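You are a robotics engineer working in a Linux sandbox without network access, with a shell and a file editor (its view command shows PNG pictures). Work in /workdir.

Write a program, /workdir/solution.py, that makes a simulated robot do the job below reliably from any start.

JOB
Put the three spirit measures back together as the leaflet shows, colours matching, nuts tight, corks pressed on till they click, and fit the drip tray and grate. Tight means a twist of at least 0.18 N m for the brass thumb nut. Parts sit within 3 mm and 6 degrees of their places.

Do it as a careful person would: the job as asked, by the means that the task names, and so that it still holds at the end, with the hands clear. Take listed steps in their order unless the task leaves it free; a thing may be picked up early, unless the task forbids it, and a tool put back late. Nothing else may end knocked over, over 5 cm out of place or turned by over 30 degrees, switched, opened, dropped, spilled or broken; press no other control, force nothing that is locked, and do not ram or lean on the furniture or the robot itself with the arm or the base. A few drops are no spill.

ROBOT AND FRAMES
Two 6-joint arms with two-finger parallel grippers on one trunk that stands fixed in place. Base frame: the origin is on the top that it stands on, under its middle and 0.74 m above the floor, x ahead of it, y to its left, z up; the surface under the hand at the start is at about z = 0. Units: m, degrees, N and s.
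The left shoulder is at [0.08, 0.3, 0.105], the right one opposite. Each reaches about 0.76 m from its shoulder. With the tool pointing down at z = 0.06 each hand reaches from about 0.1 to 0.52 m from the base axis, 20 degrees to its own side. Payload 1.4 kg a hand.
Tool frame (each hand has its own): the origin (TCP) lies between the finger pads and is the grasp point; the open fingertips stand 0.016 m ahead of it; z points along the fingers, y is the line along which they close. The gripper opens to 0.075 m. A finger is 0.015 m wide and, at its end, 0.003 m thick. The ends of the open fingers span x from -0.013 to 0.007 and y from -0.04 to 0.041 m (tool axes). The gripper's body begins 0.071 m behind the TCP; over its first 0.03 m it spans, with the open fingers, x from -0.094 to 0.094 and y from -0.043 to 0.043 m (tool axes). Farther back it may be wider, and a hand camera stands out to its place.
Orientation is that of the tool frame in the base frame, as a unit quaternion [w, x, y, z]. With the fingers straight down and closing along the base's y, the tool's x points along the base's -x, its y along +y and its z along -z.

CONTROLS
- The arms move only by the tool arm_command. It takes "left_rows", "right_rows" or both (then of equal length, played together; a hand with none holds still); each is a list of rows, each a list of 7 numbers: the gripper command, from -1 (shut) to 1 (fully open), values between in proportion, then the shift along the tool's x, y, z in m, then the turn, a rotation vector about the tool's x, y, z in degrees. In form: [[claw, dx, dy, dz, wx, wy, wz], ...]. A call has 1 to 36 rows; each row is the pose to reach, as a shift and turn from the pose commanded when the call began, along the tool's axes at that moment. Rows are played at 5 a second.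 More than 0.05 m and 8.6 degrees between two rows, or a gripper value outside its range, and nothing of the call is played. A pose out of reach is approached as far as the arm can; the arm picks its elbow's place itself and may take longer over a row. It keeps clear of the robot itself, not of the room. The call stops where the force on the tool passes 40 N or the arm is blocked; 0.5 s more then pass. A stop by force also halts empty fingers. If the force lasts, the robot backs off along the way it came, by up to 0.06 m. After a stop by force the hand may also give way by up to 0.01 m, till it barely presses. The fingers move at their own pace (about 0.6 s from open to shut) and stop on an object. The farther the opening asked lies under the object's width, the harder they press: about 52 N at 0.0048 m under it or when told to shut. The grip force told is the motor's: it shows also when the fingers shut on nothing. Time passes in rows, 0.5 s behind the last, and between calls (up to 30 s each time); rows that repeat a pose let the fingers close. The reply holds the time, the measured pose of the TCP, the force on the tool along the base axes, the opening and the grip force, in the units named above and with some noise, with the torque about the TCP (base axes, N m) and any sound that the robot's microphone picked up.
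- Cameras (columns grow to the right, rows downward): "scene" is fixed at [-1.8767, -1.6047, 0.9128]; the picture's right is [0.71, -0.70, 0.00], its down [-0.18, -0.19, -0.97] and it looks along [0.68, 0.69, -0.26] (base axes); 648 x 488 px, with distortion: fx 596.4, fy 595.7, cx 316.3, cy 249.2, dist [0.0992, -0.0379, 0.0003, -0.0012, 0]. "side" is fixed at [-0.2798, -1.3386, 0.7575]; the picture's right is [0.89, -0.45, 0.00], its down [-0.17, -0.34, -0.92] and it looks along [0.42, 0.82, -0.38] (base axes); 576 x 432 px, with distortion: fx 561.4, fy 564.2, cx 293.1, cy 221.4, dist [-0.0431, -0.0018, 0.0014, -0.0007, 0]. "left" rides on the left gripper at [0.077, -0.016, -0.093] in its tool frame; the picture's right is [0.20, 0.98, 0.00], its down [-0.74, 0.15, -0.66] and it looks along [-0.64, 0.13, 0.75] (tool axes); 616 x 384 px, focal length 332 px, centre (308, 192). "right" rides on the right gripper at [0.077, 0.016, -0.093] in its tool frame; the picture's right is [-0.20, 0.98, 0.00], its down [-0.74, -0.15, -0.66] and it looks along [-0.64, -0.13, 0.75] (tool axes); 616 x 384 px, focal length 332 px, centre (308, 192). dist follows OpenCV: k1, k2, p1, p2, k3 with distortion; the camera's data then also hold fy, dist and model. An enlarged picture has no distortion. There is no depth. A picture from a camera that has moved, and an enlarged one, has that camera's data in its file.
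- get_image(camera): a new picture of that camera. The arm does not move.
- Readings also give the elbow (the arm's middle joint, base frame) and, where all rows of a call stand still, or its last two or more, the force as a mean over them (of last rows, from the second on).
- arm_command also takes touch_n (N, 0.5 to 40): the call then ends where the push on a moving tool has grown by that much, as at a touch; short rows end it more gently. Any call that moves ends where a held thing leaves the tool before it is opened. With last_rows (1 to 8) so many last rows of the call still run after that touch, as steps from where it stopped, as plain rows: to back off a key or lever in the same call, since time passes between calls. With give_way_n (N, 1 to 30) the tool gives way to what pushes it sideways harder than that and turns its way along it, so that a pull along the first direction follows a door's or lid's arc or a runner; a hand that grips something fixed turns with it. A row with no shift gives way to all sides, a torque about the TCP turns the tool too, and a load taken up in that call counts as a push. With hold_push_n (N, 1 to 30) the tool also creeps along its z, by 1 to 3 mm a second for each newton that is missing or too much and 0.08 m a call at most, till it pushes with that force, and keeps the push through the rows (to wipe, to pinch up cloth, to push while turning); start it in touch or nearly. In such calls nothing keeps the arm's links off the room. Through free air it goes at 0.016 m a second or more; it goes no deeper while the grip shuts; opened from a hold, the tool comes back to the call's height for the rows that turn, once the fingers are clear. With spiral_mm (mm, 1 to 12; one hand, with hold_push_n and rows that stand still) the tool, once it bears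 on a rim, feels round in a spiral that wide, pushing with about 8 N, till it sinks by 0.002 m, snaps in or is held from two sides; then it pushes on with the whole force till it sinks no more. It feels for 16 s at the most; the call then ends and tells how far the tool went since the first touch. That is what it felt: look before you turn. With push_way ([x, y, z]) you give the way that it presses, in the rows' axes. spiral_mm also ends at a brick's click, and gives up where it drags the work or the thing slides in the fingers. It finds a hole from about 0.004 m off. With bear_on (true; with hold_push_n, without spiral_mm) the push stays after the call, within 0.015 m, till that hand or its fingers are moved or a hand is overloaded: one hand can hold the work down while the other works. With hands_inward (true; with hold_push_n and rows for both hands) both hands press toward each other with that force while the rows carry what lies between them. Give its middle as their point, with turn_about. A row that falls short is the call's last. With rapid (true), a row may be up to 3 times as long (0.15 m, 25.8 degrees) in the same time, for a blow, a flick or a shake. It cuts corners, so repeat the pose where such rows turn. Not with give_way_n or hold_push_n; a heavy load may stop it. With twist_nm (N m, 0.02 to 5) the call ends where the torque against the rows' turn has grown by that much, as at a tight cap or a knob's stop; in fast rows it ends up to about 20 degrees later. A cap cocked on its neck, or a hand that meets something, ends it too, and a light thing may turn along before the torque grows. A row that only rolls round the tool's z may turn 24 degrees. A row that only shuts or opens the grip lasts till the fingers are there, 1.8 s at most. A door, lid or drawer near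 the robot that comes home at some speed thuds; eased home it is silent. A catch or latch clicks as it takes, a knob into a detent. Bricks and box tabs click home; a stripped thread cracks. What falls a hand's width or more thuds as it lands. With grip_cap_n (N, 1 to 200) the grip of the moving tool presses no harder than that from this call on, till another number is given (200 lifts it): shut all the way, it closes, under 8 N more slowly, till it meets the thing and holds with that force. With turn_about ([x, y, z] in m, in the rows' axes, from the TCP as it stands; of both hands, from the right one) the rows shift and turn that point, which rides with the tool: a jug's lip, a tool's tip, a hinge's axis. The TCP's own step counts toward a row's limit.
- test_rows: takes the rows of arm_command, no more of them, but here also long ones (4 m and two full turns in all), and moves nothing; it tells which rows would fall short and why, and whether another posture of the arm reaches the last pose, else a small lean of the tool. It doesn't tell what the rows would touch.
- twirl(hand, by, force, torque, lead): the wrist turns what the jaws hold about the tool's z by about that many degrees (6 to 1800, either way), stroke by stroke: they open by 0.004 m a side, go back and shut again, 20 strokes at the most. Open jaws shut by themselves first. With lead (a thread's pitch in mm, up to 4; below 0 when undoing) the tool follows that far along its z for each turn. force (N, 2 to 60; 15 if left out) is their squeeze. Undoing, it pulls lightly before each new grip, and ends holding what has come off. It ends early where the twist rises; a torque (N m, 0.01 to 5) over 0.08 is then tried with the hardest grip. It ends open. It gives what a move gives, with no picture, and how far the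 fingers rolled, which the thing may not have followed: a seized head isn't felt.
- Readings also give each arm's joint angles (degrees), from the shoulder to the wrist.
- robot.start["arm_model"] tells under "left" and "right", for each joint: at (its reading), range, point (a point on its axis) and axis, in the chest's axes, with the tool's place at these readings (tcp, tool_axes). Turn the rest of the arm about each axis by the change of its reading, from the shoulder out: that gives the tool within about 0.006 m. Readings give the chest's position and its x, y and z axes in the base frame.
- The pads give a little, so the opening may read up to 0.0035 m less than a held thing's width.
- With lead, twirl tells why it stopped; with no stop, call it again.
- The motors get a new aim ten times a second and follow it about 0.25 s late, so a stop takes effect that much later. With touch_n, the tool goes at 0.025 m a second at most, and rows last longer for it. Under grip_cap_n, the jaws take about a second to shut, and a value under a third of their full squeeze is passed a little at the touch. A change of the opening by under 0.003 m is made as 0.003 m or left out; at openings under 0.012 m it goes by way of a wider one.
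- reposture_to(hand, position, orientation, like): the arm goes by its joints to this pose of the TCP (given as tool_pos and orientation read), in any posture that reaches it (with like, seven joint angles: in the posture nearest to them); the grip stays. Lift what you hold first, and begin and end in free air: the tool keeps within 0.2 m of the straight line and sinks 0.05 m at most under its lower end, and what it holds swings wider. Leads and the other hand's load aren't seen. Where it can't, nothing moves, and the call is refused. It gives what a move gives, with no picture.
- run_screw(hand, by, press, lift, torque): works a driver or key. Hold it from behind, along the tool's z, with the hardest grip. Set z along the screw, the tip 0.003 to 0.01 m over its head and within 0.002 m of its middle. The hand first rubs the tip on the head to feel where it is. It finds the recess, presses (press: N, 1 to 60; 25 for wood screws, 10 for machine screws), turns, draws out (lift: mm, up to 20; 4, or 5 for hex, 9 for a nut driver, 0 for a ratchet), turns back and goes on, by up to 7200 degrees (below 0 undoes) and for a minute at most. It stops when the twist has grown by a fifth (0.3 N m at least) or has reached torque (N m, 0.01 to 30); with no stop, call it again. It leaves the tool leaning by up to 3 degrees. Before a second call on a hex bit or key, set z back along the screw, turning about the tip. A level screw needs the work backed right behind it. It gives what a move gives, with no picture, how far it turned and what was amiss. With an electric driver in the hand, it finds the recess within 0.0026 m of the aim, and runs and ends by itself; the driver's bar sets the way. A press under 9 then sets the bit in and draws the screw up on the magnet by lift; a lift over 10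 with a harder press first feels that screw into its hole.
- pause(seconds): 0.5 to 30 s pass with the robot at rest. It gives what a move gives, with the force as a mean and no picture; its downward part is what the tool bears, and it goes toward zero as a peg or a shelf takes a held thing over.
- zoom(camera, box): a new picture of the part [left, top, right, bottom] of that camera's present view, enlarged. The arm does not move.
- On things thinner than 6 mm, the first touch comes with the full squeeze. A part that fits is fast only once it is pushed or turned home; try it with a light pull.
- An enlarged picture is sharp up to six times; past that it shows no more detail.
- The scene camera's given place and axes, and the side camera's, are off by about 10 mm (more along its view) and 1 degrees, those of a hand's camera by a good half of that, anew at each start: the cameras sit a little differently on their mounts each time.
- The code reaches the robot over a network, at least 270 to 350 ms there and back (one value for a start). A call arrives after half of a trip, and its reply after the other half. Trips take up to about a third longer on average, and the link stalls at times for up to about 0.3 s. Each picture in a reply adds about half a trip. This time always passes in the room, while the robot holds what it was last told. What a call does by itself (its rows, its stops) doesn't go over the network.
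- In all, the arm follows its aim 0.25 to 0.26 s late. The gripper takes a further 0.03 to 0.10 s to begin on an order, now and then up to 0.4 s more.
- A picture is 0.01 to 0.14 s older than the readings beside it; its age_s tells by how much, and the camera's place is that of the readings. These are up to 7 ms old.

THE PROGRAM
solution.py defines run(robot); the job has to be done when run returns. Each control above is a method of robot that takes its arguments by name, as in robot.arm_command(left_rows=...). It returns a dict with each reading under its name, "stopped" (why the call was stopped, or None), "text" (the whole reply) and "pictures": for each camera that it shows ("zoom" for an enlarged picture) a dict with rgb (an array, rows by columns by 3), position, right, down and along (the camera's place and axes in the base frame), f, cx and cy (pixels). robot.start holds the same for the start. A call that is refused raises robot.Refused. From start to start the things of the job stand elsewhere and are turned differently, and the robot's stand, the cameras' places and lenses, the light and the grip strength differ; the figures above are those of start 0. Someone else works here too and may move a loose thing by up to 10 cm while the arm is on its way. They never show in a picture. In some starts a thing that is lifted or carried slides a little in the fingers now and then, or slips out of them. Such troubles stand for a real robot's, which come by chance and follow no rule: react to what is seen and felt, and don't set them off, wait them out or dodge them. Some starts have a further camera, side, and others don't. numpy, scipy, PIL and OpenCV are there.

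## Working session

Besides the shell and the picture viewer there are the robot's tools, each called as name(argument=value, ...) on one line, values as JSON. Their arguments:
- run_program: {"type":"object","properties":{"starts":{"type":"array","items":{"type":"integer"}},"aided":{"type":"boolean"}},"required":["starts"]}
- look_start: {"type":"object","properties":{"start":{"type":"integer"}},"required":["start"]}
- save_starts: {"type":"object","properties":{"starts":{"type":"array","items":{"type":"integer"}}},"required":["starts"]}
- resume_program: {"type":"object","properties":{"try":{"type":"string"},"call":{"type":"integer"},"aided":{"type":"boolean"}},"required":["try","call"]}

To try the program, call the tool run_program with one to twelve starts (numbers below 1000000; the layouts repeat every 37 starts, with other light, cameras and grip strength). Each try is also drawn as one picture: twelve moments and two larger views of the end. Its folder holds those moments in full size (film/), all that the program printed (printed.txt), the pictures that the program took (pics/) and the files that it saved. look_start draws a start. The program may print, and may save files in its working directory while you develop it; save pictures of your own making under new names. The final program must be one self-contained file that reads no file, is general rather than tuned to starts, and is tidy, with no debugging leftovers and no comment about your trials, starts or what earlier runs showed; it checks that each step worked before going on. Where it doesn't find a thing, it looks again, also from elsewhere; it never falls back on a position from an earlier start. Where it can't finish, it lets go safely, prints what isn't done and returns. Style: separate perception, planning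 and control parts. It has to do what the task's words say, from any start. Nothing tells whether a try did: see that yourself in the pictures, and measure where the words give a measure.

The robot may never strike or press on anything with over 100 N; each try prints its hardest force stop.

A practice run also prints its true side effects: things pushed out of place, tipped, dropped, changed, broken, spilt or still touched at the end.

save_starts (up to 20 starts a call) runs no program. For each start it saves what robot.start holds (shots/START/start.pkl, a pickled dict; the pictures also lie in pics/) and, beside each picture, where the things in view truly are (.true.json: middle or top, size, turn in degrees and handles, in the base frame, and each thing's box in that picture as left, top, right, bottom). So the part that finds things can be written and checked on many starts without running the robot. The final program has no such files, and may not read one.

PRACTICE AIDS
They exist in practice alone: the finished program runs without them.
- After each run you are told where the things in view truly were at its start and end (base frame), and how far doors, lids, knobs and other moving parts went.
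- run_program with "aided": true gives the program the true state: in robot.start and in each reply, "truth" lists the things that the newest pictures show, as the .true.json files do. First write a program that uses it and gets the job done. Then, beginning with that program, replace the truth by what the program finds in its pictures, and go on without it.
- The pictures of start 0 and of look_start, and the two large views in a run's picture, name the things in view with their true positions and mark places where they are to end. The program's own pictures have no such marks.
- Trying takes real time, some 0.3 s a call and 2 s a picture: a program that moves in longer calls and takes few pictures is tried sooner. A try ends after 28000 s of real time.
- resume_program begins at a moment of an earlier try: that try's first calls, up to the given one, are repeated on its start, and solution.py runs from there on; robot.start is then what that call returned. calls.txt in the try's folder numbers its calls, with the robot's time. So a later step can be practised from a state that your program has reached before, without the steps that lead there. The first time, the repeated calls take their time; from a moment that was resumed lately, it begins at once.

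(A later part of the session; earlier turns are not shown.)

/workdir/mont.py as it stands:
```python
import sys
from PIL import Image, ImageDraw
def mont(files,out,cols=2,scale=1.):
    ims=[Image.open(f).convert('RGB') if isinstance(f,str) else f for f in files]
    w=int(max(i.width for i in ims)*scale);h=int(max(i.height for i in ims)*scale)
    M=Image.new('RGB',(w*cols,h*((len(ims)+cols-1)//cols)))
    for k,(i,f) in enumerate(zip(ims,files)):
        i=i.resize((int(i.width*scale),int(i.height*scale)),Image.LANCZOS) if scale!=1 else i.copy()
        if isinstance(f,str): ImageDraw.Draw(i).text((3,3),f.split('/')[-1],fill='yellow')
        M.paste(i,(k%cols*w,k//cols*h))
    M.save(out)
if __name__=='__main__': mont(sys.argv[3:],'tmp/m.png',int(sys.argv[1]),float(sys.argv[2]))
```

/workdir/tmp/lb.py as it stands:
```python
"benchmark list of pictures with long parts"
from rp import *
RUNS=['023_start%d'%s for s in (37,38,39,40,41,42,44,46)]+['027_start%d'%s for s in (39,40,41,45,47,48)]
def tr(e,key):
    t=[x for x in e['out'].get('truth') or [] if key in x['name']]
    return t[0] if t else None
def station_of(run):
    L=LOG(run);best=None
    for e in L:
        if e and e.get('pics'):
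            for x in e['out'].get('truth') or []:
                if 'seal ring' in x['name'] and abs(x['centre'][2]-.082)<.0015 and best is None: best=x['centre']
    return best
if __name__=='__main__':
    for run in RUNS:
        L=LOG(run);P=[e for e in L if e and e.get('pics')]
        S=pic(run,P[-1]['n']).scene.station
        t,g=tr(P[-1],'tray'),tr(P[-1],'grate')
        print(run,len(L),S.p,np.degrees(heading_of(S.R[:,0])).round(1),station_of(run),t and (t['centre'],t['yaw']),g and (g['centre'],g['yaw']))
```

```bash
cd /workdir; cat src/find.py
```

```text
# ---------------------------------------------------------------- perception: finding things on the table
# A tint is log(red / green) and log(blue / green); pictures carry it as the difference from the table's.

GREY = np.array([0.17, 0.11])
HUES = {'red': (-19, 15), 'orange': (-49, -19), 'tan': (-67, -49), 'yellow': (-105, -67),
        'green': (-165, -125), 'blue': (105, 155)}
BAND_TINTS = {'red': unit([1.1, 0.0]), 'green': unit([-0.56, -0.42]), 'yellow': unit([0.37, -0.97])}
OPAQUE = [RING, FLOAT, NUT, CORK, *HEADS.values()]
RESTING = np.array([0.01, 0.01, 0.004, 0.015, 0.015, 0.25])      # how far a part may lie from where it was spotted
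LONG_RESTING = np.array([0.008, 0.012, 0.004, 0.012, 0.03, 0.04])   # the same for a long part, along its own axes
LONG_LEFT = np.array([0.005, 0.008, 0.004, 0.02, 0.1, 0.025])       # and from the place where it was left


def tint_of(rgb):
    tone = np.log(cv2.GaussianBlur(np.asarray(rgb, np.float32), (0, 0), 1.0) + 5)
    return tone[..., 0:3:2] - tone[..., 1:2]


def table_tint(rgb):
    """The commonest greenish tint of a picture."""
    tints, middle = tint_of(rgb).reshape(-1, 2), np.array([-0.14, -0.12], np.float32)
    for radius in (0.12, 0.09, 0.06):
        middle = np.median(tints[np.linalg.norm(tints - middle, axis=1) < radius], axis=0)
    return middle


def bare_mask(picture):
    return (np.linalg.norm(picture.tint, axis=2) < 0.085) & (picture.blocked == 0)


def has_colour(tints, colour):
    red, blue = np.moveaxis(tints - GREY, -1, 0)
    hue, (low, high) = np.degrees(np.arctan2(blue, red)), HUES[colour]
    return (hue > low) & (hue <= high) & (np.hypot(red, blue) > (0.33 if colour == 'green' else 0.2))


def disc(radius):
    return cv2.getStructuringElement(cv2.MORPH_ELLIPSE, (2 * radius + 1, 2 * radius + 1))


class Part:
    """A part as it was seen; the larger 'trust', the better the sighting; 'sure' after a close look."""

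    def __init__(self, kind, pose, trust=1.0):
        self.kind, self.pose, self.trust, self.sure = kind, pose, trust, False

    @property
    def middle(self):
        return self.pose @ self.kind.middle

    @property
    def length(self):
        """The direction of a long part; zero for a round one."""
        return self.pose.R[:, 1] * (not self.kind.round)

    @property
    def upright(self):
        return abs(self.pose.R[2, 2]) > 0.7

    def at_rest(self):
        """The same part in the nearest way of resting on a level top."""
        rest = max(self.kind.rests, key=lambda rest: -abs(rest.R[2, 2] - self.pose.R[2, 2]))
        if self.kind.round:
            yaw = 0.0 if self.upright else heading_of(self.pose.R[:, 2])
        else:
            yaw = heading_of(self.pose.R[:, 0])
        R = about(2, yaw) @ rest.R
        return Part(self.kind, Pose(self.middle - R @ self.kind.middle, R), self.trust)


def relatives(kind):
    """The kinds that this one may be mistaken for from afar."""
    if kind in TUBES.values():
        return list(TUBES.values())
    return [other for other in OPAQUE + [TRAY, GRATE] if other.colour == kind.colour]


def within_reach(point):
    return 0.06 < min(np.linalg.norm((point - base)[:2]) for base in ARM_BASE.values()) < 0.72


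def turned_about(pose, pivot, degrees):
    return [pose.nudged(np.r_[0, 0, 0, 0, 0, np.radians(turn)], pivot) for turn in degrees]


def resting(rest, point, yaw=0.0):
    return Pose((point[0], point[1], 0), about(2, yaw)) @ rest


def resting_at(picture, pixel, kind, rest, yaw=0.0):
    """The pose of a part on the table whose middle shows at that pixel."""
    return resting(rest, picture.on_level(pixel, (rest @ kind.middle)[2]), yaw)


def ways_to_rest(kind, step=np.pi / 6):
    """Each rest with the yaws that look different."""
    lying = [(rest, np.arange(0, 2 * np.pi, step) if abs(rest.R[2, 2]) < 0.5 else [0.0]) for rest in kind.rests]
    return [(rest, yaw) for rest, yaws in lying for yaw in yaws]


def tints_at(picture, points):
    """The tints at those of the points that show."""
    pixels = picture.project(points)
    return picture.sample(picture.tint, pixels[None])[0][picture.shows(pixels)]


def band_share(picture, kind, pose):
    """From 0 to 1: how clearly the near side of a tube shows bands of its colour in their places."""
    around = heading_of(pose.inv() @ picture.camera.p) + np.linspace(-1.0, 1.0, 11)
    ring = np.c_[np.cos(around), np.sin(around), 0 * around] * kind.half_size[0]
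    shares = []
    for z in (np.mean(BAND), kind.height - np.mean(BAND)):
        band, below, above = (tints_at(picture, pose @ (ring + (z + dz) * UP)) for dz in (0, -0.008, 0.008))
        if min(len(band), len(below), len(above)) > 2:
            contrast = np.median(band, axis=0) - np.median(np.vstack([below, above]), axis=0)
            shares.append(np.clip((3 * contrast @ BAND_TINTS[kind.colour] - 2 * np.linalg.norm(contrast)) / 0.06, 0, 1))
    return np.mean(shares) if shares else 0.0


def colour_share(picture, kind, pose):
    """From 0 to 1: how much of an opaque part shows its colour."""
    tints = tints_at(picture, pose @ (kind.middle + (kind.hull - kind.middle) * (0.8, 0.8, 0.5)))
    return min(1.0, has_colour(tints, kind.colour).mean() / 0.6) if len(tints) else 0.0


def outline_mask(picture, kind, pose, grow=0.0):
    """The pixels that a part covers, when it is grown on all sides."""
    pixels = picture.project(pose @ (kind.hull + grow * unit(kind.hull - kind.middle) + grow * np.sign(kind.hull) * (not kind.round)))
    mask = np.zeros_like(picture.blocked)
    cv2.fillConvexPoly(mask, cv2.convexHull(pixels.clip(-2e4, 2e4).round().astype(np.int32)), 1)
    return (mask > 0) & (picture.blocked == 0)


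def lies_free(picture, kind, pose):
    """From 0 to 1: whether there is table round the part, and whether that shows through it if it is a tube."""
    inside, off_table = outline_mask(picture, kind, pose), np.linalg.norm(picture.tint, axis=2)
    rim = outline_mask(picture, kind, pose, 0.012) & ~outline_mask(picture, kind, pose, 0.004)
    if not inside.any() or not rim.any():
        return 0.0
    clear = np.mean(off_table[inside] < 0.1)
    return np.clip(min(np.mean(off_table[rim] < 0.085) - 0.5, clear - 0.2 if kind in TUBES.values() else 0.7 - clear) / 0.3, 0, 1)


def likeness(picture, kind, fit):
    """From 0 to 1: how well the fitted part agrees with the picture in edges and in colour."""
    if fit.count < 12:
        return 0.0
    if not kind.round:
        lengthwise = fit.pose.R[:, 1]
        return fit.support * min(1.0, 0.0007 ** 2 * lengthwise @ fit.information[:3, :3] @ lengthwise)
    return fit.support * (0.5 + 0.5 * (band_share if kind in TUBES.values() else colour_share)(picture, kind, fit.pose))


def fit_part(picture, kind, pose, reach, spread=RESTING, turns=(0,), others=()):
    """The part near that pose; it is sought in one picture and then fitted to the others as well."""
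    middle = pose @ kind.middle
    fit = fit_shape([picture, *others], kind.shape, pose, spread, middle, reach, turned_about(pose, middle, turns), 0.0012)
    return Part(kind, fit.pose, likeness(picture, kind, fit))


def seek_long(pictures, kind, pose, spread, reach=0.025):
    """The long part near that pose; it is sought in the first picture and then fitted to them all."""
    axes = np.kron(np.eye(2), pose.R)
    fit = seek_shape(pictures, kind.shape, pose, axes @ covariance_of(spread) @ axes.T, pose @ kind.middle, reach)
    return Part(kind, fit.pose, likeness(pictures[0], kind, fit))


def identify(picture, part, kinds):
    """Of those kinds, the one that explains a close picture of a spotted part best, with its pose."""
    def attempts(kind, rest):
        if not kind.round:
            return [seek_long([picture], kind, part.pose, LONG_RESTING)]
        lying = abs(rest.R[2, 2]) < 0.5
        return [fit_part(picture, kind, resting(rest, part.middle, yaw), 0.02 + kind.height / 4, turns=range(-40, 41, 10) if lying else (0,))
                for yaw in np.arange(4 if lying else 1) * np.pi / 2]

    options = [option for kind in kinds for option in attempts(kind, kind.rests[kind is CORK])]
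    if max(option.trust for option in options) < 0.72:
        options += [option for kind in kinds for rest in kind.rests if rest is not kind.rests[kind is CORK]
                    for option in attempts(kind, rest)]
    return max(options, key=lambda option: option.trust).at_rest()


def seek_over(picture, kind, goal, highest):
    """The round part that has been left at its goal, or hangs over it, up to so high and perhaps askew."""
    options = []
    for height in np.arange(0, highest, 0.012):
        level = goal.raised(height)
        middle = level @ kind.middle
        askew = [level.nudged(np.r_[0, 0, 0, tilt * np.cos(way), tilt * np.sin(way), 0], middle)
                 for tilt in (0.2, 0.4) for way in np.arange(8) * np.pi / 4]
        for starts in ([level], askew):
            fit = fit_shape([picture], kind.shape, level, [0.003, 0.003, 0.01, 0.2, 0.2, 0.05], middle, 0.008, starts, 0.0012)
            options.append(Part(kind, fit.pose, likeness(picture, kind, fit)))
    return max(options, key=lambda part: part.trust)


def opaque_parts(picture):
    """The coloured parts that lie free in the picture, told apart by hue and outline."""
    bare, found = bare_mask(picture), []
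    for colour in HUES:
        mask = cv2.morphologyEx(has_colour(picture.tint, colour).astype(np.uint8), cv2.MORPH_OPEN, disc(1))
        for contour in cv2.findContours(mask, cv2.RETR_EXTERNAL, cv2.CHAIN_APPROX_NONE)[0]:
            outline = cv2.convexHull(contour)[:, 0].astype(np.float32)
            moments = cv2.moments(outline)
            if moments['m00'] < 40:
                continue
            pixel = np.array([moments['m10'], moments['m01']]) / moments['m00']
            outward = unit(contour[:, 0] - pixel)
            around = contour[:, 0] + 5 * outward
            if picture.ray(pixel)[2] > -0.3 or picture.shows(around).mean() < 0.8:
                continue
            if picture.sample(bare.astype(np.uint8), around[None]).mean() < 0.4:
                continue
            options = []
            for kind in (kind for kind in OPAQUE if kind.colour == colour):
                for rest, yaw in ways_to_rest(kind):
                    pose = resting_at(picture, pixel, kind, rest, yaw)
                    model = cv2.convexHull(picture.project(pose @ kind.hull).astype(np.float32))
                    shared = cv2.intersectConvexConvex(outline, model)[0]
                    overlap = shared / (moments['m00'] + cv2.contourArea(model) - shared)
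                    usual = rest is kind.rests[kind is CORK]
                    options.append(Part(kind, pose, overlap - 0.08 * (not usual)))
            found.append(max(options, key=lambda part: part.trust))
    return [part for part in found if part.trust > 0.62 and within_reach(part.middle)]


def tube_parts(picture, kinds, toppled):
    """The tubes of those kinds in the picture: fine lines on the table that fit a tube's outline and bands."""
    detail = np.linalg.norm(cv2.GaussianBlur(picture.tone, (0, 0), 0.6) - cv2.GaussianBlur(picture.tone, (0, 0), 2.5), axis=2)
    solid = ((np.linalg.norm(picture.tint, axis=2) > 0.1) | (picture.blocked > 0)).astype(np.uint8)
    free = cv2.dilate(cv2.morphologyEx(solid, cv2.MORPH_OPEN, disc(4)), disc(5)) == 0
    if not free.any():
        return []
    size = 0.012 * picture.f / picture.camera.p[2]
    lines = cv2.GaussianBlur(np.minimum(detail - np.median(detail[free]), 0.04) * free, (0, 0), size)
    v, u = np.nonzero((lines == cv2.dilate(lines, disc(int(size)))) & (lines > 0.004))
    found = []
    for pixel in np.c_[u, v][np.argsort(-lines[v, u])][:8]:
        if picture.ray(pixel)[2] < -0.4 and within_reach(picture.on_level(pixel, 0.03)):
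            options = [fit_part(picture, kind, resting_at(picture, pixel, kind, Pose()), 0.025) for kind in kinds]
            options += [fit_part(picture, kind, resting_at(picture, pixel, kind, kind.rests[1], yaw), 0.03, turns=range(-25, 26, 10))
                        for kind in kinds if toppled for yaw in np.arange(3) * np.pi / 3]
            found.append(max(options, key=lambda part: part.trust))
            found[-1].trust *= lies_free(picture, found[-1].kind, found[-1].pose)
    return [part for part in found if part.trust > 0.2]


class Ground:
    """The table from above, put together from pictures: where it was seen bare, and where only covered."""

    def __init__(self, frame, low, high, step):
        self.frame, self.low, self.step = frame, np.array(low), step
        x, y = np.meshgrid(np.arange(low[0], high[0], step), np.arange(low[1], high[1], step), indexing='ij')
        self.points = frame @ np.stack([x, y, 0 * x], axis=-1)
        self.bare, self.grey = np.zeros((2,) + x.shape, bool)

    def take_in(self, pictures):
        for picture in pictures:
            pixels = picture.project(self.points)
            shown, tint = picture.shows(pixels), picture.sample(picture.tint, pixels)
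            self.bare |= shown & (np.linalg.norm(tint, axis=2) < 0.085)
            self.grey |= shown & (np.linalg.norm(tint - GREY, axis=2) < 0.14)
        self.grey &= ~self.bare

    def cells(self, points):
        index = np.round(((self.frame.inv() @ points)[..., :2] - self.low) / self.step).astype(int)
        return tuple(np.moveaxis(np.clip(index, 0, np.subtract(self.bare.shape, 1)), -1, 0))

    def near(self, point, radius):
        return np.linalg.norm(self.points[..., :2] - point[:2], axis=2) < radius

    def slabs(self, half_size, count):
        """The likeliest poses of a grey rectangle that has bare table round it, the best first."""
        margin = int((np.hypot(*half_size) + 0.03) / self.step)
        x, y = np.mgrid[-margin:margin + 1, -margin:margin + 1] * self.step
        grey, bare = self.grey.astype(np.float32), self.bare.astype(np.float32)
        yaws, scores = np.radians(np.arange(0, 180, 4)), []
        for yaw in yaws:
            out = np.maximum(np.abs(x * np.cos(yaw) + y * np.sin(yaw)) - half_size[0],
                             np.abs(y * np.cos(yaw) - x * np.sin(yaw)) - half_size[1])
            inside, rim = ((mask / mask.sum()).astype(np.float32) for mask in (out < -0.006, (out > 0.004) & (out < 0.022)))
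            scores.append(np.minimum(cv2.filter2D(grey - bare, -1, inside), cv2.filter2D(bare - grey, -1, rim) + 0.15))
        best, poses = np.max(scores, axis=0), []
        for base in ARM_BASE.values():
            best[self.near(base, 0.09)] = -1
        while len(poses) < count and best.max() > 0.3:
            cell = np.unravel_index(best.argmax(), best.shape)
            poses.append(Pose(self.points[cell], about(2, yaws[np.argmax([score[cell] for score in scores])])))
            best[self.near(self.points[cell], 0.1)] = -1
        return poses


def clearest(pictures, points, count):
    """The pictures that show the points best."""
    def merit(picture):
        return picture.shows(picture.project(points)).mean() - 0.5 * np.linalg.norm(picture.camera.p - points.mean(0))
    return sorted(pictures, key=merit, reverse=True)[:count]


def ground_of(pictures):
    ground = Ground(Pose(), (-0.3, -0.85), (0.85, 0.85), 0.005)
    ground.take_in(pictures)
    return ground


def find_station(pictures):
    """How well the station fits one hand's pictures, and its pose in them."""
    middle, half = np.add(PLATE_LOW, PLATE_HIGH) / 2 * (1, 1, 0), np.subtract(PLATE_HIGH, PLATE_LOW)[:2] / 2
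    shape, found = base_shape(), [(0.0, None)]
    for slab in ground_of(pictures).slabs(half, 2):
        for pose in turned_about(slab @ Pose(-middle), slab.p, (0, 180)):
            for picture in clearest(pictures, pose @ shape.rows[::20, :3], 2):
                fit = fit_shape([picture], shape, pose, [0.03, 0.03, 0.02, 0.06, 0.06, 0.3], reach=0.04, blur=0.006,
                                starts=turned_about(pose, slab.p, range(-20, 21, 4)))
                found.append((fit.support * min(1, fit.count / 400), fit.pose))
    return max(found, key=lambda pair: pair[0])


def long_parts(pictures):
    """The tray and the grate, as far as the pictures show them."""
    found = []
    for slab in ground_of(pictures).slabs((0.025, 0.108), 4):
        for picture in clearest(pictures, slab @ (TRAY.cells * (1.3, 1.1, 1)), 2):
            part = max((fit_part(picture, kind, slab, 0.02, turns=range(-8, 9, 2)) for kind in (TRAY, GRATE)),
                       key=lambda part: part.trust)
            shown = picture.shows(picture.project(part.pose @ part.kind.cells)).mean()
            part.trust *= shown * lies_free(picture, part.kind, part.pose)
            found.append(part)
    return [part for part in found if part.trust > 0.45]


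class Room:
    """What stands on and behind the table besides the job's things, as a field of distances.

    Whatever hides the table is taken to rise steeply from its front edge; behind the table stands the wall."""

    STEP, STEEPNESS, LOW_THING = 0.01, 3.3, 0.03

    def __init__(self, station):
        self.ground = Ground(station, (-0.9, -1.1), (0.7, 1.2), self.STEP)
        self.known, self.height, self.field = np.zeros_like(self.ground.bare), None, None
        self.known[self.ground.cells(station @ np.mgrid[-0.1:0.09:0.02, -0.14:0.15:0.02, 0:1].reshape(3, -1).T)] = True

    def take_in(self, pictures, parts):
        ground = self.ground
        ground.take_in(pictures)
        for part in parts:
            self.known[ground.cells(part.pose @ part.kind.cells)] = True
        clear = ndimage.binary_opening(ground.bare, disc(1)) | ndimage.binary_dilation(self.known, disc(3))
        for point in (np.zeros(3), *ARM_BASE.values()):
            clear |= ground.near(point, 0.13)
        row = np.arange(len(clear))[:, None]
        last_clear = np.maximum.accumulate(np.where(clear, row, -1), axis=0)
        height = np.where(last_clear < 0, 0, (row - last_clear) * self.STEP * self.STEEPNESS)
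        self.height = np.maximum(ndimage.grey_opening(height, size=(1, 6)), height.clip(None, self.LOW_THING))
        back = last_clear[-1]
        self.height[int(np.median(back[back > np.percentile(back, 90) - 8])):] = 1
        free = (np.arange(70) + 0.5) * self.STEP > self.height[..., None]
        self.field = ((ndimage.distance_transform_edt(free) - 0.7) * self.STEP).astype(np.float32)

    def distance(self, points):
        cells = (self.ground.frame.inv() @ points - (*self.ground.low, self.STEP / 2)) / self.STEP
        return ndimage.map_coordinates(self.field, cells.T, order=1, mode='nearest')
```

```bash
cd /workdir; for s in 40 41; do echo "=== $s"; sed -n '/state survey/,$p' runs/028_start$s/notes.txt | grep -v "station \|loose\|view " | cut -c1-150 | head -120; done
```

```text
=== 40
  68 == state survey t=148 cpu=38
  71 inspect tray -> tray [0.253 0.25  0.006] [0. 0. 1.] 0.8
  71 move tray left cost 4.27 lean 0.0 [0.26 0.12 0.  ]
  74 take tray left [ 2.6 -1.2 -0.7] 0.81
  81 gripped 0.0023 53.9 [-0.722  0.467  0.713]
  83   held tray [ 0.3 -0.5 -1.1] [ 0.066  0.175 -0.435] 0.79 130 gap 0.0023
  86   # stopped in row 6 (left hand): the force on the tool changed by as much as was asked; the commanded pose now lies on the row's line, as far al
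  86 laid [-0.3  0.9 -2.7]
  93 inspect tray -> tray [0.266 0.117 0.008] [0. 0. 1.] 0.84
  93 move tray right cost 1.4 lean 38.0 None
  97 take tray right [-6.  -1.6  7.9] 0.78
 106 gripped 0.0019 54.5 [ 4.5 -3.  -1.9]
 108   held tray [-1.4 -0.4  5. ] [ 0.509 -0.497  0.125] 0.63 154 gap 0.0019
 108 bring 1.2
 110   held tray [ 1.7 -0.1  3.6] [ 0.262 -0.34   0.367] 0.43 151 gap 0.0019
 112   held tray [-4.   0.6  9.4] [-0.526  0.465 -0.002] 0.5 158 gap 0.0019
 116 under [ 0.2 -3.8 -2.6]
 118   held tray [-2.4  0.3  7.9] [-0.336  0.185  0.31 ] 0.47 157 gap 0.0019
 124 enter 4.1 [-0.809 -0.433 -0.747] [-0.073  0.087 -0.182]
 126   landed -1.5 [-2.1 -0.5 11.2]
 127   # the right forearm leant on something, up to 6 N
 127   nestled [ 1.9 -1.2 -1.4] [-4.6 -0.7  4. ]
 128   held tray [2.  0.4 3.7] [0.3 2.2 0.6] 0.24 156 gap 0.0019
 128 TROUBLE the tray does not show in the fingers
 129   # the right forearm leant on something, up to 5 N
 140 check tray front [ 1.7 -0.1  0.7] [ 1.3 -1.  -0.9] 0.65
 140 == state tray front t=272 cpu=53
 143 inspect grate -> grate [ 0.253 -0.39   0.012] [0. 0. 1.] 0.81
 143 move grate right cost 3.65 lean 23.0 None
 146 take grate right [4.8 2.1 0.9] 0.71
 154 gripped 0.0034 54.2 [ 3.3 -0.9 -0.7]
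 156   held grate [-1.3 -0.   1. ] [ 0.44  -0.16   0.163] 0.73 179 gap 0.003
 156 bring 1.9
 158   held grate [-0.7 -0.2  2. ] [ 0.1 -7.9  0.1] 0.74 163 gap 0.003
 159   # the right forearm leant on something, up to 5 N
 160   held grate [-0.3 -0.1  2. ] [ 0.2 -6.3  0.2] 0.75 167 gap 0.003
 161   # the right forearm leant on something, up to 8 N
 162   # the right forearm leant on something, up to 9 N
 163   # the right forearm leant on something, up to 7 N
 164   # the right forearm leant on something, up to 7 N
 165   # the right forearm leant on something, up to 8 N
 166   # the right forearm leant on something, up to 10 N
 166 under [ 2.2 -5.5  4.7]
 167   # the right forearm leant on something, up to 7 N
 168   held grate [-0.1 -0.1  1.8] [ 0.3 -5.6  0.3] 0.7 169 gap 0.003
 169   # the right forearm leant on something, up to 11 N
 170   # the right forearm leant on something, up to 17 N
 171   # the right forearm leant on something, up to 21 N
 172   # the right forearm leant on something, up to 20 N
 173   # the right forearm leant on something, up to 24 N
 174   # the right forearm leant on something, up to 26 N
 174 enter 14.2 [ 3.1 -5.   3. ] [-0.716 -0.825 -0.492]
 175   # the right forearm leant on something, up to 26 N
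 175   down 7.2 at 21.6 [ 4.7 -7.9] [-5.2 -4.5  5.3]
 176   # the right forearm leant on something, up to 25 N
 176   stirred 17.6 [15.2  2.9] [-5.6 -2.4  2.4]
 177   # the right forearm leant on something, up to 10 N
 178   held grate [ 0.2 -0.2  1.6] [ 0.1 -4.4  0.3] 0.62 174 gap 0.003
 179   # the right forearm leant on something, up to 4 N
 180   # the right forearm leant on something, up to 6 N
 181   # the right forearm leant on something, up to 7 N
 182   # the right forearm leant on something, up to 11 N
 183   # the right forearm leant on something, up to 6 N
 184   # the right forearm leant on something, up to 7 N
 184 enter 14.2 [1.9 2.4 0.5] [ 0.375 -0.722  0.289]
 185   # the right forearm leant on something, up to 10 N
 185   down 7.2 at 15.8 [7.5 4.5] [-1.2  0.6  5.4]
 186   # the right forearm leant on something, up to 13 N
 186   stirred 13.4 [12.1  7.5] [-2.8 -1.1  1.3]
 187   # the right forearm leant on something, up to 7 N
 187 watch 12.3
 190   held grate [-0.006 -0.121  1.001] [ 0.5 -3.7  0.4] 0.67 173 gap 0.003
 191   aside [ 0.119 -0.493 -0.865] [-0.7 -1.2  0.3] 0.78 True
 192   # the right forearm leant on something, up to 6 N
 193   # the right forearm leant on something, up to 7 N
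 194   # the right forearm leant on something, up to 8 N
 195   # the right forearm leant on something, up to 9 N
 196   # the right forearm leant on something, up to 10 N
 197   # the right forearm leant on something, up to 11 N
 197 enter 14.2 [5.  2.4 2. ] [ 0.4 -1.3  0.1]
 198   # the right forearm leant on something, up to 13 N
 198   down 7.2 at 15.2 [14.   6.2] [-1.2  2.1  4.4]
 199   # the right forearm leant on something, up to 14 N
 199   stirred 14.7 [16.2  7.9] [-1.   1.8  2.4]
 200   # the right forearm leant on something, up to 7 N
 201   held grate [-0.5 -0.2  1.3] [ 0.1 -5.8  0.3] 0.68 166 gap 0.003
 202   aside [-0.3  0.5  1. ] [ 0.496  0.321 -0.064] 0.77 True
 203   # the right forearm leant on something, up to 6 N
 204   # the right forearm leant on something, up to 8 N
 205   # the right forearm leant on something, up to 10 N
 206   # the right forearm leant on something, up to 11 N
 207   # the right forearm leant on something, up to 13 N
 208   # the right forearm leant on something, up to 14 N
 208 enter 14.2 [6.5 3.1 2.4] [ 0.4 -1.7  0.4]
 209   # the right forearm leant on something, up to 14 N
 209   down 7.2 at 16.2 [15.   7.1] [-1.7  0.8  3.8]
 210   # the right forearm leant on something, up to 15 N
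 210   stirred 14.7 [18.1 10. ] [-1.4  0.1  2.6]
 211   # the right forearm leant on something, up to 7 N
 212   held grate [-0.4 -0.1  1.8] [ 0.2 -4.6  0.3] 0.66 174 gap 0.003
 213   aside [-0.6  0.7  1.4] [-0.173 -0.015  0.015] 0.77 True
 215   # the right forearm leant on something, up to 8 N
 216   # the right forearm leant on something, up to 7 N
 217   # the right forearm leant on something, up to 8 N
 218   # the right forearm leant on something, up to 9 N
 219   # the right forearm leant on something, up to 10 N
 219 enter 14.2 [5.9 2.1 2.8] [ 0.5 -1.7  0.1]
 220   # the right forearm leant on something, up to 12 N
 220   down 7.2 at 16.7 [15.4  5.8] [-3.1  0.1  4. ]
 221   # the right forearm leant on something, up to 14 N
 221   stirred 14.8 [16.6  9.2] [-2.6  0.5  1.4]
 221 TROUBLE the grate does not go down into its place
 222   # the right forearm leant on something, up to 7 N
 234 check grate front [15.1  6.2  2.1] [13.3 -6.4  4.4] 0.43
 239 check grate front [18.1 11.8  9.1] [18.6 -7.3  6.2] 0.47
 239 TROUBLE neither hand can get at the grate
 248 check grate front [10.7  7.   5.3] [ 7.9 -5.6  3.8] 0.38
 252 check grate front [10.4  8.6  1.2] [ 9.6 -4.7  6.9] 0.36
 300 TROUBLE no grate is to be found
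 309   # left hand out of reach, approached as far as the arm can: row 29 (row 29: the arm can't take that pose from this posture; short by 0.007 m an
=== 41
  65 == state survey t=140 cpu=32
  68 inspect tray -> tray [0.601 0.189 0.01 ] [0. 0. 1.] 0.78
  68 move tray left cost 5.3 lean 30.0 [0.12 0.14 0.  ]
  71 take tray left [17.  -7.1  9.5] 0.39
  71 TROUBLE the tray is no longer there
  76 inspect tray -> tray [0.626 0.174 0.015] [0. 0. 1.] 0.39
  76 not there tray [0.601 0.189 0.01 ] True 1
  80 inspect grate -> grate [ 0.448 -0.104  0.01 ] [0. 0. 1.] 0.78
  86 inspect tray -> tray [0.645 0.126 0.011] [0. 0. 1.] 0.74
  86 move tray left cost 5.25 lean 38.0 [ 0.12 -0.06  0.  ]
  89 take tray left [3.6 1.6 0.5] 0.68
  96 gripped 0.0023 54.1 [-0.174 -0.637  0.221]
  98   held tray [-1.4 -0.   1.3] [-0.  -1.2  0. ] 0.0 110 gap 0.0023
  98 TROUBLE the tray does not show in the fingers
 101   # stopped in row 6 (left hand): the force on the tool changed by as much as was asked; the commanded pose now lies on the row's line, as far al
 101 laid [ 3.6 -7.4  3.6]
 108 inspect tray -> tray [ 0.114 -0.062  0.008] [0. 0. 1.] 0.63
 108 move tray left cost 1.52 lean 15.0 None
 112 take tray left [1.3 0.3 3.4] 0.72
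 123 gripped 0.0022 54.2 [-0.1  2.3  0.4]
 125   held tray [-0.191 -0.237  0.816] [ 0.3 -1.1 -0.4] 0.65 139 gap 0.0022
 125 bring 0.9
 127   held tray [ 0.174 -0.385 -0.305] [ 0.1 -1.6 -0.6] 0.65 139 gap 0.0022
 129   held tray [ 1.1 -0.3  0.3] [-0.132  0.963 -0.725] 0.67 142 gap 0.0022
 134 under [-3.4  2.   0.3]
 136   held tray [ 0.968 -0.355  0.49 ] [-0.232  0.844 -0.772] 0.63 142 gap 0.0022
 141 enter 4.1 [ 0.292 -0.083 -0.979] [ 0.049 -0.024 -0.182]
 143   landed 2.5 [-2.9  1.9 10.7]
 144   nestled [ 1.007  0.325 -0.143] [-2.5  0.4 -0.1]
 145   held tray [0.2 1.3 3.7] [-2.3  2.5 -2.1] 0.59 149 gap 0.0022
 145   seated [ 4.8 -0.2 -7. ] [4.8 0.2 3.7]
 159 check tray front [1.4 6.3 5.5] [-1.8 -1.   2.2] 0.51
 164 check tray front [0.4 3.8 4.7] [-0.5  0.4  1.6] 0.6
 168 check tray front [0.1 4.6 5.3] [-0.8  0.2  1.6] 0.56
 168 retake tray right 1.59 45.0
 171 take tray right [-3.4  3.   1.9] 0.28
 180 gripped 0.0021 54.1 [-8.7  1.1 -0.2]
 182   held tray [-0.552 -0.511  0.647] [ 0.2  1.2 -0.7] 0.04 135 gap 0.0021
 182 TROUBLE the tray does not show in the fingers
 194 check tray front [ 0.953 -0.679  0.25 ] [ 0.379 -0.872 -1.   ] 0.59
 194 == state tray front t=358 cpu=64
 197 inspect grate -> grate [ 0.447 -0.109  0.008] [0. 0. 1.] 0.79
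 197 move grate right cost 0.82 lean 23.0 None
 200 take grate right [-3.6  3.9  0.4] 0.66
 211 gripped 0.0033 53.8 [-2.5  2.7  0.4]
 213   held grate [0.079 0.196 0.012] [-0.384 -0.869 -0.558] 0.66 184 gap 0.0032
 213 bring 0.3
 215   held grate [-0.027  0.264 -0.459] [-0.051 -0.54  -0.752] 0.64 188 gap 0.0032
 217   held grate [-0.112  0.175 -0.598] [-0.126 -0.174 -0.75 ] 0.7 189 gap 0.0032
 223 under [-6.6 -2.8 -4.9]
 225   held grate [-0.497  0.092 -0.2  ] [ 0.106 -0.5   -0.843] 0.71 187 gap 0.0032
 231 enter 14.2 [-0.1  0.6 -1.8] [-0.161  0.129 -0.05 ]
 232   down 7.2 at 1.1 [-4.7 -3.1] [1.5 3.  3.5]
 234   held grate [-2.2  0.2 -0.1] [ 0.044 -0.663 -0.839] 0.73 188 gap 0.0032
 240 enter 4.2 [1.1 1.  4.9] [ 0.451 -0.174 -0.059]
 242   landed 5.0 [ 0.1 -0.1  5.9]
 243   nestled [-3.2  1.7  1.4] [-2.1 -3.9 -1.3]
 244   held grate [-1.8  0.3  0.3] [ 0.296  0.003 -0.657] 0.75 188 gap 0.0032
 244   seated [-2.4  2.3  0.3] [3.3 4.  2. ]
 258 check grate front [ 1.8 -0.4  0.2] [ 0.4 -1.7 -0.7] 0.74
 258 == state grate front t=447 cpu=71
```

```bash
cd /workdir; ls runs/028_start40 runs/028_start40/film | head -60; grep -l "leant" runs/0*/notes.txt | while read f; do echo $f $(grep -c leant $f) $(grep leant $f | sed 's/.*up to \([0-9]*\) N.*/\1/' | sort -n | tail -1); done; cat src/coll.py
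```

```text
runs/028_start40:
calls.txt
film
film.png
log.pkl
notes.txt
pics
printed.txt
room.pkl
solution.py
state_140.pkl
state_68.pkl

runs/028_start40/film:
00_0s.png
01_38s.png
02_103s.png
03_149s.png
04_211s.png
05_297s.png
06_375s.png
07_530s.png
08_737s.png
09_917s.png
10_1084s.png
11_1240s.png
runs/027_start48/notes.txt 2 12
runs/028_start40/notes.txt 54 26
runs/028_start47/notes.txt 13 24


# ---------------------------------------------------------------- planning: room and paths

FINGER_BALLS = np.array([       # x, distance outside the pad, z, radius (tool axes)
    [-0.003, 0.0015, 0.012, 0.004], [-0.005, 0.002, 0.005, 0.005], [-0.012, 0.002, -0.002, 0.005],
    [-0.003, 0.002, -0.003, 0.005], [-0.006, 0.004, -0.013, 0.007], [-0.020, 0.004, -0.015, 0.007],
    [-0.007, 0.008, -0.029, 0.010], [-0.028, 0.008, -0.031, 0.010], [-0.008, 0.011, -0.047, 0.013],
    [-0.032, 0.011, -0.047, 0.013], [-0.052, 0.011, -0.049, 0.013], [-0.009, 0.012, -0.066, 0.015],
    [-0.034, 0.012, -0.066, 0.015], [-0.058, 0.012, -0.066, 0.015], [-0.080, 0.012, -0.070, 0.015]])
BODY_BALLS = np.array(
    [[x, y, -0.086, 0.017] for x in (-0.011, -0.034, -0.057, -0.079) for y in (-0.026, 0.0, 0.026)]
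    + [[-0.044, 0.0, z, 0.032] for z in (-0.115, -0.14, -0.166)])
CAMERA_BALLS = np.array([[0.0, 0.003, -0.122, 0.008], [0.02, 0.007, -0.117, 0.008], [0.04, 0.011, -0.112, 0.008],
                         [0.06, 0.014, -0.107, 0.008], [0.085, 0.018, -0.103, 0.022]])
TRUNK_POSTS = [(0.0, 0.0, 0.049, 0.042), (0.0, 0.0, 0.041, 0.1)]
TRUNK_BALLS = np.array([[-0.37 * z, 0.0, 0.1 + z, 0.026] for z in np.arange(0, 0.45, 0.025)] + [[-0.13, 0.0, 0.63, 0.1]])
ARM_RADIUS = 0.044          # of the base column and the upper arm, as the hand has to respect them
FOLD_LIMIT = np.radians(80)     # of the elbow's angle and 0.45 of the wrist's pitch together


def hand_balls(hand, gap, load=None):
    """Balls (x, y, z, radius) in the tool frame that cover the hand and what it holds."""
    finger = FINGER_BALLS + (0, gap / 2, 0, 0)
    balls = [finger, finger * (1, -1, 1, 1), BODY_BALLS, CAMERA_BALLS * (1, side_of(hand), 1, 1)]
    return np.vstack(balls if load is None else balls + [load])


def arm_balls(hand, q, balls):
    """Centres (n, m, 3) and radii (m) of the hand's balls and of those that cover the arm, for postures (n, 6)."""
    (shoulder, elbow, wrist, swing, tcp), axes = arm_frames(hand, q)
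    crook = elbow + axes[2] @ (0.04, 0, 0.06)
    links = [(shoulder + (elbow - shoulder) * t, 0.04) for t in (0.4, 0.6, 0.8, 1.0)]
    links += [(crook + (wrist - crook) * t, 0.036) for t in (0.0, 0.25, 0.5, 0.75, 1.0)]
    links += [((wrist + swing) / 2, 0.038), (swing + axes[3] @ (0, 0, 0.055), 0.036)]
    centres = np.concatenate([tcp[:, None] + balls[:, :3] @ axes[4].swapaxes(1, 2),
                              np.stack([centre for centre, _ in links], axis=1)], axis=1)
    return centres, np.r_[balls[:, 3], [radius for _, radius in links]]


def own_clearance(hand, q, centres, radii):
    """The least gap between the hand's balls and the arm's own base column and upper arm."""
    places, axes = arm_frames(hand, q)
    along, rel = axes[1][:, None, :, 2], centres - places[0][:, None]
    upper = np.linalg.norm(rel - along * (rel * along).sum(-1, keepdims=True).clip(0, UPPER_ARM[2]), axis=-1)
    rel = centres - ARM_BASE[hand]
    column = np.linalg.norm(rel - UP * rel[..., 2:].clip(None, 0), axis=-1)
    return np.minimum((np.minimum(upper, column) - radii).min(1) - ARM_RADIUS, 0.23 * (FOLD_LIMIT - q[:, 2] - 0.45 * q[:, 3]))


class Obstacles:
    """The room and the upright cylinders, boxes and balls that an arm has to keep clear of."""

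    def __init__(self, room=None):
        self.room, self.posts, self.boxes, self.balls = room, list(TRUNK_POSTS), [], TRUNK_BALLS

    def add_post(self, x, y, radius, top):
        self.posts.append((x, y, radius, top))

    def add_box(self, pose, low, high):
        self.boxes.append((pose, np.add(low, high) / 2, np.subtract(high, low) / 2))

    def distance(self, points):
        """From each point (..., 3) to the nearest obstacle."""
        shape, points = points.shape[:-1], points.reshape(-1, 3).astype(np.float32)
        x, y, radius, top = np.array(self.posts, np.float32).T
        out, up = np.hypot(points[:, :1] - x, points[:, 1:2] - y) - radius, points[:, 2:] - top
        nearest = (np.hypot(out.clip(0), up.clip(0)) + np.maximum(out, up).clip(None, 0)).min(1)
        for pose, middle, half in self.boxes:
            out = np.abs((points - pose.p) @ pose.R - middle) - half
            nearest = np.minimum(nearest, np.linalg.norm(out.clip(0), axis=1) + out.max(1).clip(None, 0))
        centres, radii = self.balls[:, :3].astype(np.float32), self.balls[:, 3].astype(np.float32)
        squared = (points ** 2).sum(1)[:, None] - 2 * points @ centres.T + (centres ** 2).sum(1)
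        nearest = np.minimum(nearest, (np.sqrt(squared.clip(0)) - radii).min(1))
        if self.room:
            nearest = np.minimum(nearest, self.room.distance(points))
        return nearest.reshape(shape)

    def in_view(self, point, eyes, start):
        """How far the lines of sight from the eyes pass the obstacles by, until they are 'start' from the point."""
        shares = np.linspace(start / np.linalg.norm(eyes - point, axis=1), 0.9, 14, axis=1)
        return self.distance(point + (eyes - point)[:, None] * shares[..., None]).min(1)

    def clearance(self, hand, q, balls, table_margin=0.0):
        """The least gap between the arm and the obstacles or the table, for postures (n, 6).

        Near the fingertips the table counts as table_margin farther away, so that they may go down to it."""
        q = np.atleast_2d(q)
        valid = joint_room(q) > 0
        gaps = np.full(len(q), -1.0)
        if valid.any():
            centres, radii = arm_balls(hand, q[valid], balls)
            near_tips = np.r_[balls[:, 2] > -0.035, np.zeros(len(radii) - len(balls), bool)]
            above_table = centres[..., 2] + table_margin * near_tips
            gaps[valid] = np.minimum((np.minimum(self.distance(centres), above_table) - radii).min(1),
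                                     own_clearance(hand, q[valid], centres[:, :len(balls)], balls[:, 3]))
        return gaps


JOINT_LEVER = np.array([0.45, 0.45, 0.35, 0.3, 0.3, 0.25])     # rough travel of the hand (m) per radian


def travel(a, b):
    return np.linalg.norm((np.asarray(b) - a) * JOINT_LEVER, axis=-1)


def plan_path(hand, start, goal, obstacles, balls, margin=0.025):
    """Corners of a joint path from start to goal. Close to its ends it may be as tight as they are."""
    ends = np.clip([start, goal], JOINT_LOW + 1e-3, JOINT_HIGH - 1e-3)
    allowed = np.minimum(obstacles.clearance(hand, ends, balls), margin) - 0.002

    def is_free(a, b):
        q = np.linspace(a, b, int(travel(a, b) / 0.012) + 2)
        need = np.minimum(margin, np.minimum(allowed[0] + 0.15 * travel(ends[0], q), allowed[1] + 0.15 * travel(ends[1], q)))
        return (obstacles.clearance(hand, q, balls) >= need).all()

    def shortened(path):
        kept = [0]
        while kept[-1] < len(path) - 1:
            kept.append(next(j for j in range(len(path) - 1, kept[-1], -1)
                             if j == kept[-1] + 1 or is_free(path[kept[-1]], path[j])))
        return [path[i] for i in kept]

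    if is_free(*ends):
        return list(ends)
    random = np.random.default_rng(0)
    middle = ends.mean(0)
    lifts = [np.radians([0, -s, -e, 0, 0, 0]) for s, e in ((12, 0), (12, 12), (30, 0), (25, 20), (45, 5))]
    routes = [[middle + lift] for lift in lifts] + [[ends[0] + a, ends[1] + b] for a in lifts for b in lifts]
    routes += [[end + lift] for end in ends for lift in lifts]
    for route in sorted(([ends[0], *via, ends[1]] for via in routes), key=lambda r: travel(r[:-1], r[1:]).sum()):
        if all(is_free(a, b) for a, b in zip(route, route[1:])):
            return shortened(route)
    trees = [[[ends[0]]], [[ends[1]]]]
    for attempt in range(1200):
        grown, other = trees[attempt % 2], trees[1 - attempt % 2]
        aim = ends[0] + random.uniform(-0.2, 1.2) * (ends[1] - ends[0]) + random.normal(size=6) * 0.5
        branch = min(grown, key=lambda b: travel(b[-1], aim))
        tip = branch[-1] + (aim - branch[-1]) * min(1, 0.12 / travel(branch[-1], aim))
        if is_free(branch[-1], tip):
            grown.append(branch + [tip])
            link = min(other, key=lambda b: travel(b[-1], tip))
            if is_free(tip, link[-1]):
                path = grown[-1] + link[::-1]
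                return shortened(path[::-1] if attempt % 2 else path)
    return None
```

```bash
cd /workdir; cat devlib.py tmp/rp.py tmp/dims.py | head -150; cat tmp/ed.py
```

```text
import json,pickle,glob,sys,os
import numpy as np
from PIL import Image
from mont import mont
np.set_printoptions(precision=4,suppress=True,linewidth=170)
def loadpic(path):
    path=path[:-4] if path.endswith('.png') else path
    d=json.load(open(path+'.json')); d['rgb']=np.array(Image.open(path+'.png').convert('RGB')); return d
def ortho(M):
    U,_,V=np.linalg.svd(M); return U@V
def overlay(pic,items,k=1):
    import cv2
    im=np.clip((pic.rgb/255.)**.7*255,0,255).astype(np.uint8); im=cv2.resize(im,None,fx=k,fy=k,interpolation=cv2.INTER_CUBIC)
    im[cv2.resize(pic.blocked,im.shape[1::-1],interpolation=cv2.INTER_NEAREST)>0,2]+=25
    for n,(shape,pose) in enumerate(items):
        idx,pts,px,nr=pic.view_of(shape,pose)
        for u,v in (px+.5)*k-.5: im[max(0,int(round(v))):int(round(v))+1+(k>1),max(0,int(round(u))):int(round(u))+1+(k>1)]=[(255,0,255),(0,255,255),(255,255,0)][n%3]
    return Image.fromarray(im)
def loadlog(run):
    L=pickle.load(open(run+'/log.pkl','rb'))
    for e in L:
        for k,p in e['pics'].items(): p['file']=f"{run}/c{e['n']:04d}.png"
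    return L
def picdata(e):
    p=dict(list(e['pics'].values())[0]); p['rgb']=np.array(Image.open(p['file']).convert('RGB')); return p
def load2(run):
    "log written by src/log.py; entries get n (1-based) and their picture's file"
    D=pickle.load(open(run+'/log.pkl','rb'));F=sorted((f for f in glob.glob(run+'/pics/*.png') if not os.path.basename(f).startswith('000_')),key=lambda f:int(os.path.basename(f).split('_')[0]))
    last=D['start'];F=F[len(F)-sum(len(e.get('pics',{})) for e in D['log']):] if not D.get('partial') else F;base=D.get('base',0)
    for n,e in enumerate(D['log']):
        e['n']=n+1+base
        for k,p in e.get('pics',{}).items(): p['file']=F.pop(0)
        if 'left_tool_pos' in e.get('out',{}): last=e['out']
        e['last']=last
    return [None]*base+D['log']
def gam(a,g=.7): return Image.fromarray(((np.asarray(a)/255.)**g*255).astype(np.uint8))
def show(run,ns,cols=3,scale=1,g=.7):
    from PIL import ImageDraw
    L=load2(run);ims=[]
    for n in ns:
        im=gam(picdata(L[n-1])['rgb'],g);ImageDraw.Draw(im).text((3,3),f"{n} {L[n-1]['tag']}",fill='yellow');ims.append(im)
    mont(ims,'/workdir/tmp/m.png',cols,scale)
def libs(names='head geom track things calib find scene coll plan arm look work'):
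    ns={'note':lambda *a:None,'keep':lambda *a:None}
    for f in names.split(): exec(compile(open(f'/workdir/src/{f}.py').read(),f'/workdir/src/{f}.py','exec'),ns)
    return ns
"replay helpers: pic(run,n) -> Picture with camera; scene_at(run,n)"
from sc import *
import functools
@functools.lru_cache(None)
def LOG(run): return load2('/workdir/runs/'+run)
def pic(run,n):
    e=LOG(run)[n-1];v=e['view'];p=Picture(picdata(e),Pose(*v['cam']));p.hand=v['hand'];p.reading=v['reading'];p.tint=tint_of(p.rgb)-v['tint'];p.blocked=cv2.imdecode(v['blocked'],0);p.gap=v['gap']
    p.tool=p.camera@Pose(*v['mount']).inv();p.held=v['held'] and Part(KN[v['held'][0]],Pose(*v['held'][1:]))
    S=p.scene=Scene();S.calibration.state=v['state'].copy();S.calibration.covariance=v['cov'].copy();S.calibration.mounts[p.hand]=Pose(*v['mount'])
    return p
class U(pickle.Unpickler):
    def persistent_load(s,k):
        if k[0]=='kind': return KN[k[1]]
        if k[0]=='room': u=U(open(s.folder+'/room.pkl','rb'));return u.load()
        return globals()[k[1]] if k[0]=='class' else None
def state(run,n):
    u=U(open(f'/workdir/runs/{run}/state_{n}.pkl','rb'));u.folder='/workdir/runs/'+run;return u.load()
from lb import *
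def tray_shape(x=.0271,y=.11,top=.0172,bead=.001,draft=0.,inset=.0028,floor=.0034,low=.001,corner=.005,wf=.5):
    s=Shape()
    s.box((-x+draft,-y+draft,0),(x-draft,y-draft,floor),rounding=low,weight=0)
    for d in (1,-1):
        s.box((d*(x-bead-draft/2)-bead,-y,0),(d*(x-bead-draft/2)+bead,y,top),rounding=bead,weight=0)
        s.box((-x,d*(y-bead-draft/2)-bead,0),(x,d*(y-bead-draft/2)+bead,top),rounding=bead,weight=0)
        for ins,z,r,w in ((bead,top-bead,bead,1),(low+draft,low,low,1),(inset,floor,0,wf)):
            s.line((d*(x-ins),-.104,z),(d*(x-ins),.104,z),r,.004,w)
            s.line((-.021,d*(y-ins),z),(.021,d*(y-ins),z),r,.002,w*1.5)
    return s
def grate_shape(pitch=.01028,half=.0027,y=.1055,top=.0128,fy=.04255,fl=.011,ft=.0014,fh=.026,cy=.1002,ct=.00195,cz=.0102):
    s=Shape()
    for x in np.arange(-2,3)*pitch:
        s.box((x-half,-y,.01),(x+half,y,top),weight=0)
        for d in (1,-1):
            s.line((x+d*half,-.103,top),(x+d*half,.103,top),step=.006)
            s.line((x-.0018,d*y,top),(x+.0018,d*y,top),weight=2)
    for c in (fy,-fy): s.box((-ft,c-fl,top),(ft,c+fl,fh),step=.0021,weight=1.5)
    for c in (cy,0,-cy):
        for d in (1,-1): s.line((-.021,c+d*ct,cz),(.021,c+d*ct,cz),step=.002)
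    return s
STN={37:(.345,-.15,0),38:(.345,-.15,0),39:(.345,-.15,0),40:(.35,-.145,45),41:(.345,.15,0),42:(.345,.15,0),44:(.295,.1,0),46:(.345,.15,0),45:(.345,-.15,0),47:(.345,-.15,0),48:(.295,-.1,0)}
def true_station(run):
    x,y,a=STN[int(run[-2:])];return Pose((x,y,0),about(2,np.radians(a)))
def true_pose(t,kind):
    R=about(2,np.radians(t['yaw']+90));return Pose(np.array(t['centre'])-R@kind.middle,R)
def cases(key,kind):
    "pictures in which the part is well in view: run,n,truth"
    for run in RUNS:
        for e in LOG(run)[60:]:
            if e and e.get('pics') and tr(e,key):
                t=tr(e,key);v=e['view'];S=Pose((*v['state'][:2],0),about(2,v['state'][2]));P=S@true_station(run).inv()@true_pose(t,kind)
                cam=Pose(*v['cam']);pp=list(e['pics'].values())[0];l=cam.inv()@(P@kind.cells);uv=l[:,:2]/l[:,2:]*pp['f']+(pp['cx'],pp['cy'])
                share=((l[:,2]>0)&(uv>0).all(1)&(uv<(616,384)).all(1)).mean()
                if share>.45 and np.linalg.norm(l.mean(0))<.33: yield run,e['n'],t,P,share,v['held'] and v['held'][0]
if __name__=='__main__':
    out={}
    for key,kind in (('tray',TRAY),('grate',GRATE)):
        out[key]=[(run,n,t,(P.p,P.R),share,held) for run,n,t,P,share,held in cases(key,kind)];print(key,len(out[key]))
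        print([(c[0][1:3]+c[0][-2:],c[1],round(c[4],1)) for c in out[key] if c[4]>.85 and c[2]['tilt']==0 and not c[5]])
    pickle.dump(out,open('lcases.pkl','wb'))
def ed(f,*pairs):
    p='/workdir/src/'+f+'.py';s=open(p).read()
    for a,b in zip(pairs[::2],pairs[1::2]):
        if '…' in a:
            h,t=a.split('…');assert s.count(h)==1,(f,h,s.count(h));i=s.index(h);j=s.index(t,i+len(h)) if t else len(s);s=s[:i]+b+s[j:]
        else:
            assert s.count(a)==1,(f,a,s.count(a));s=s.replace(a,b)
    open(p,'w').write(s)
```

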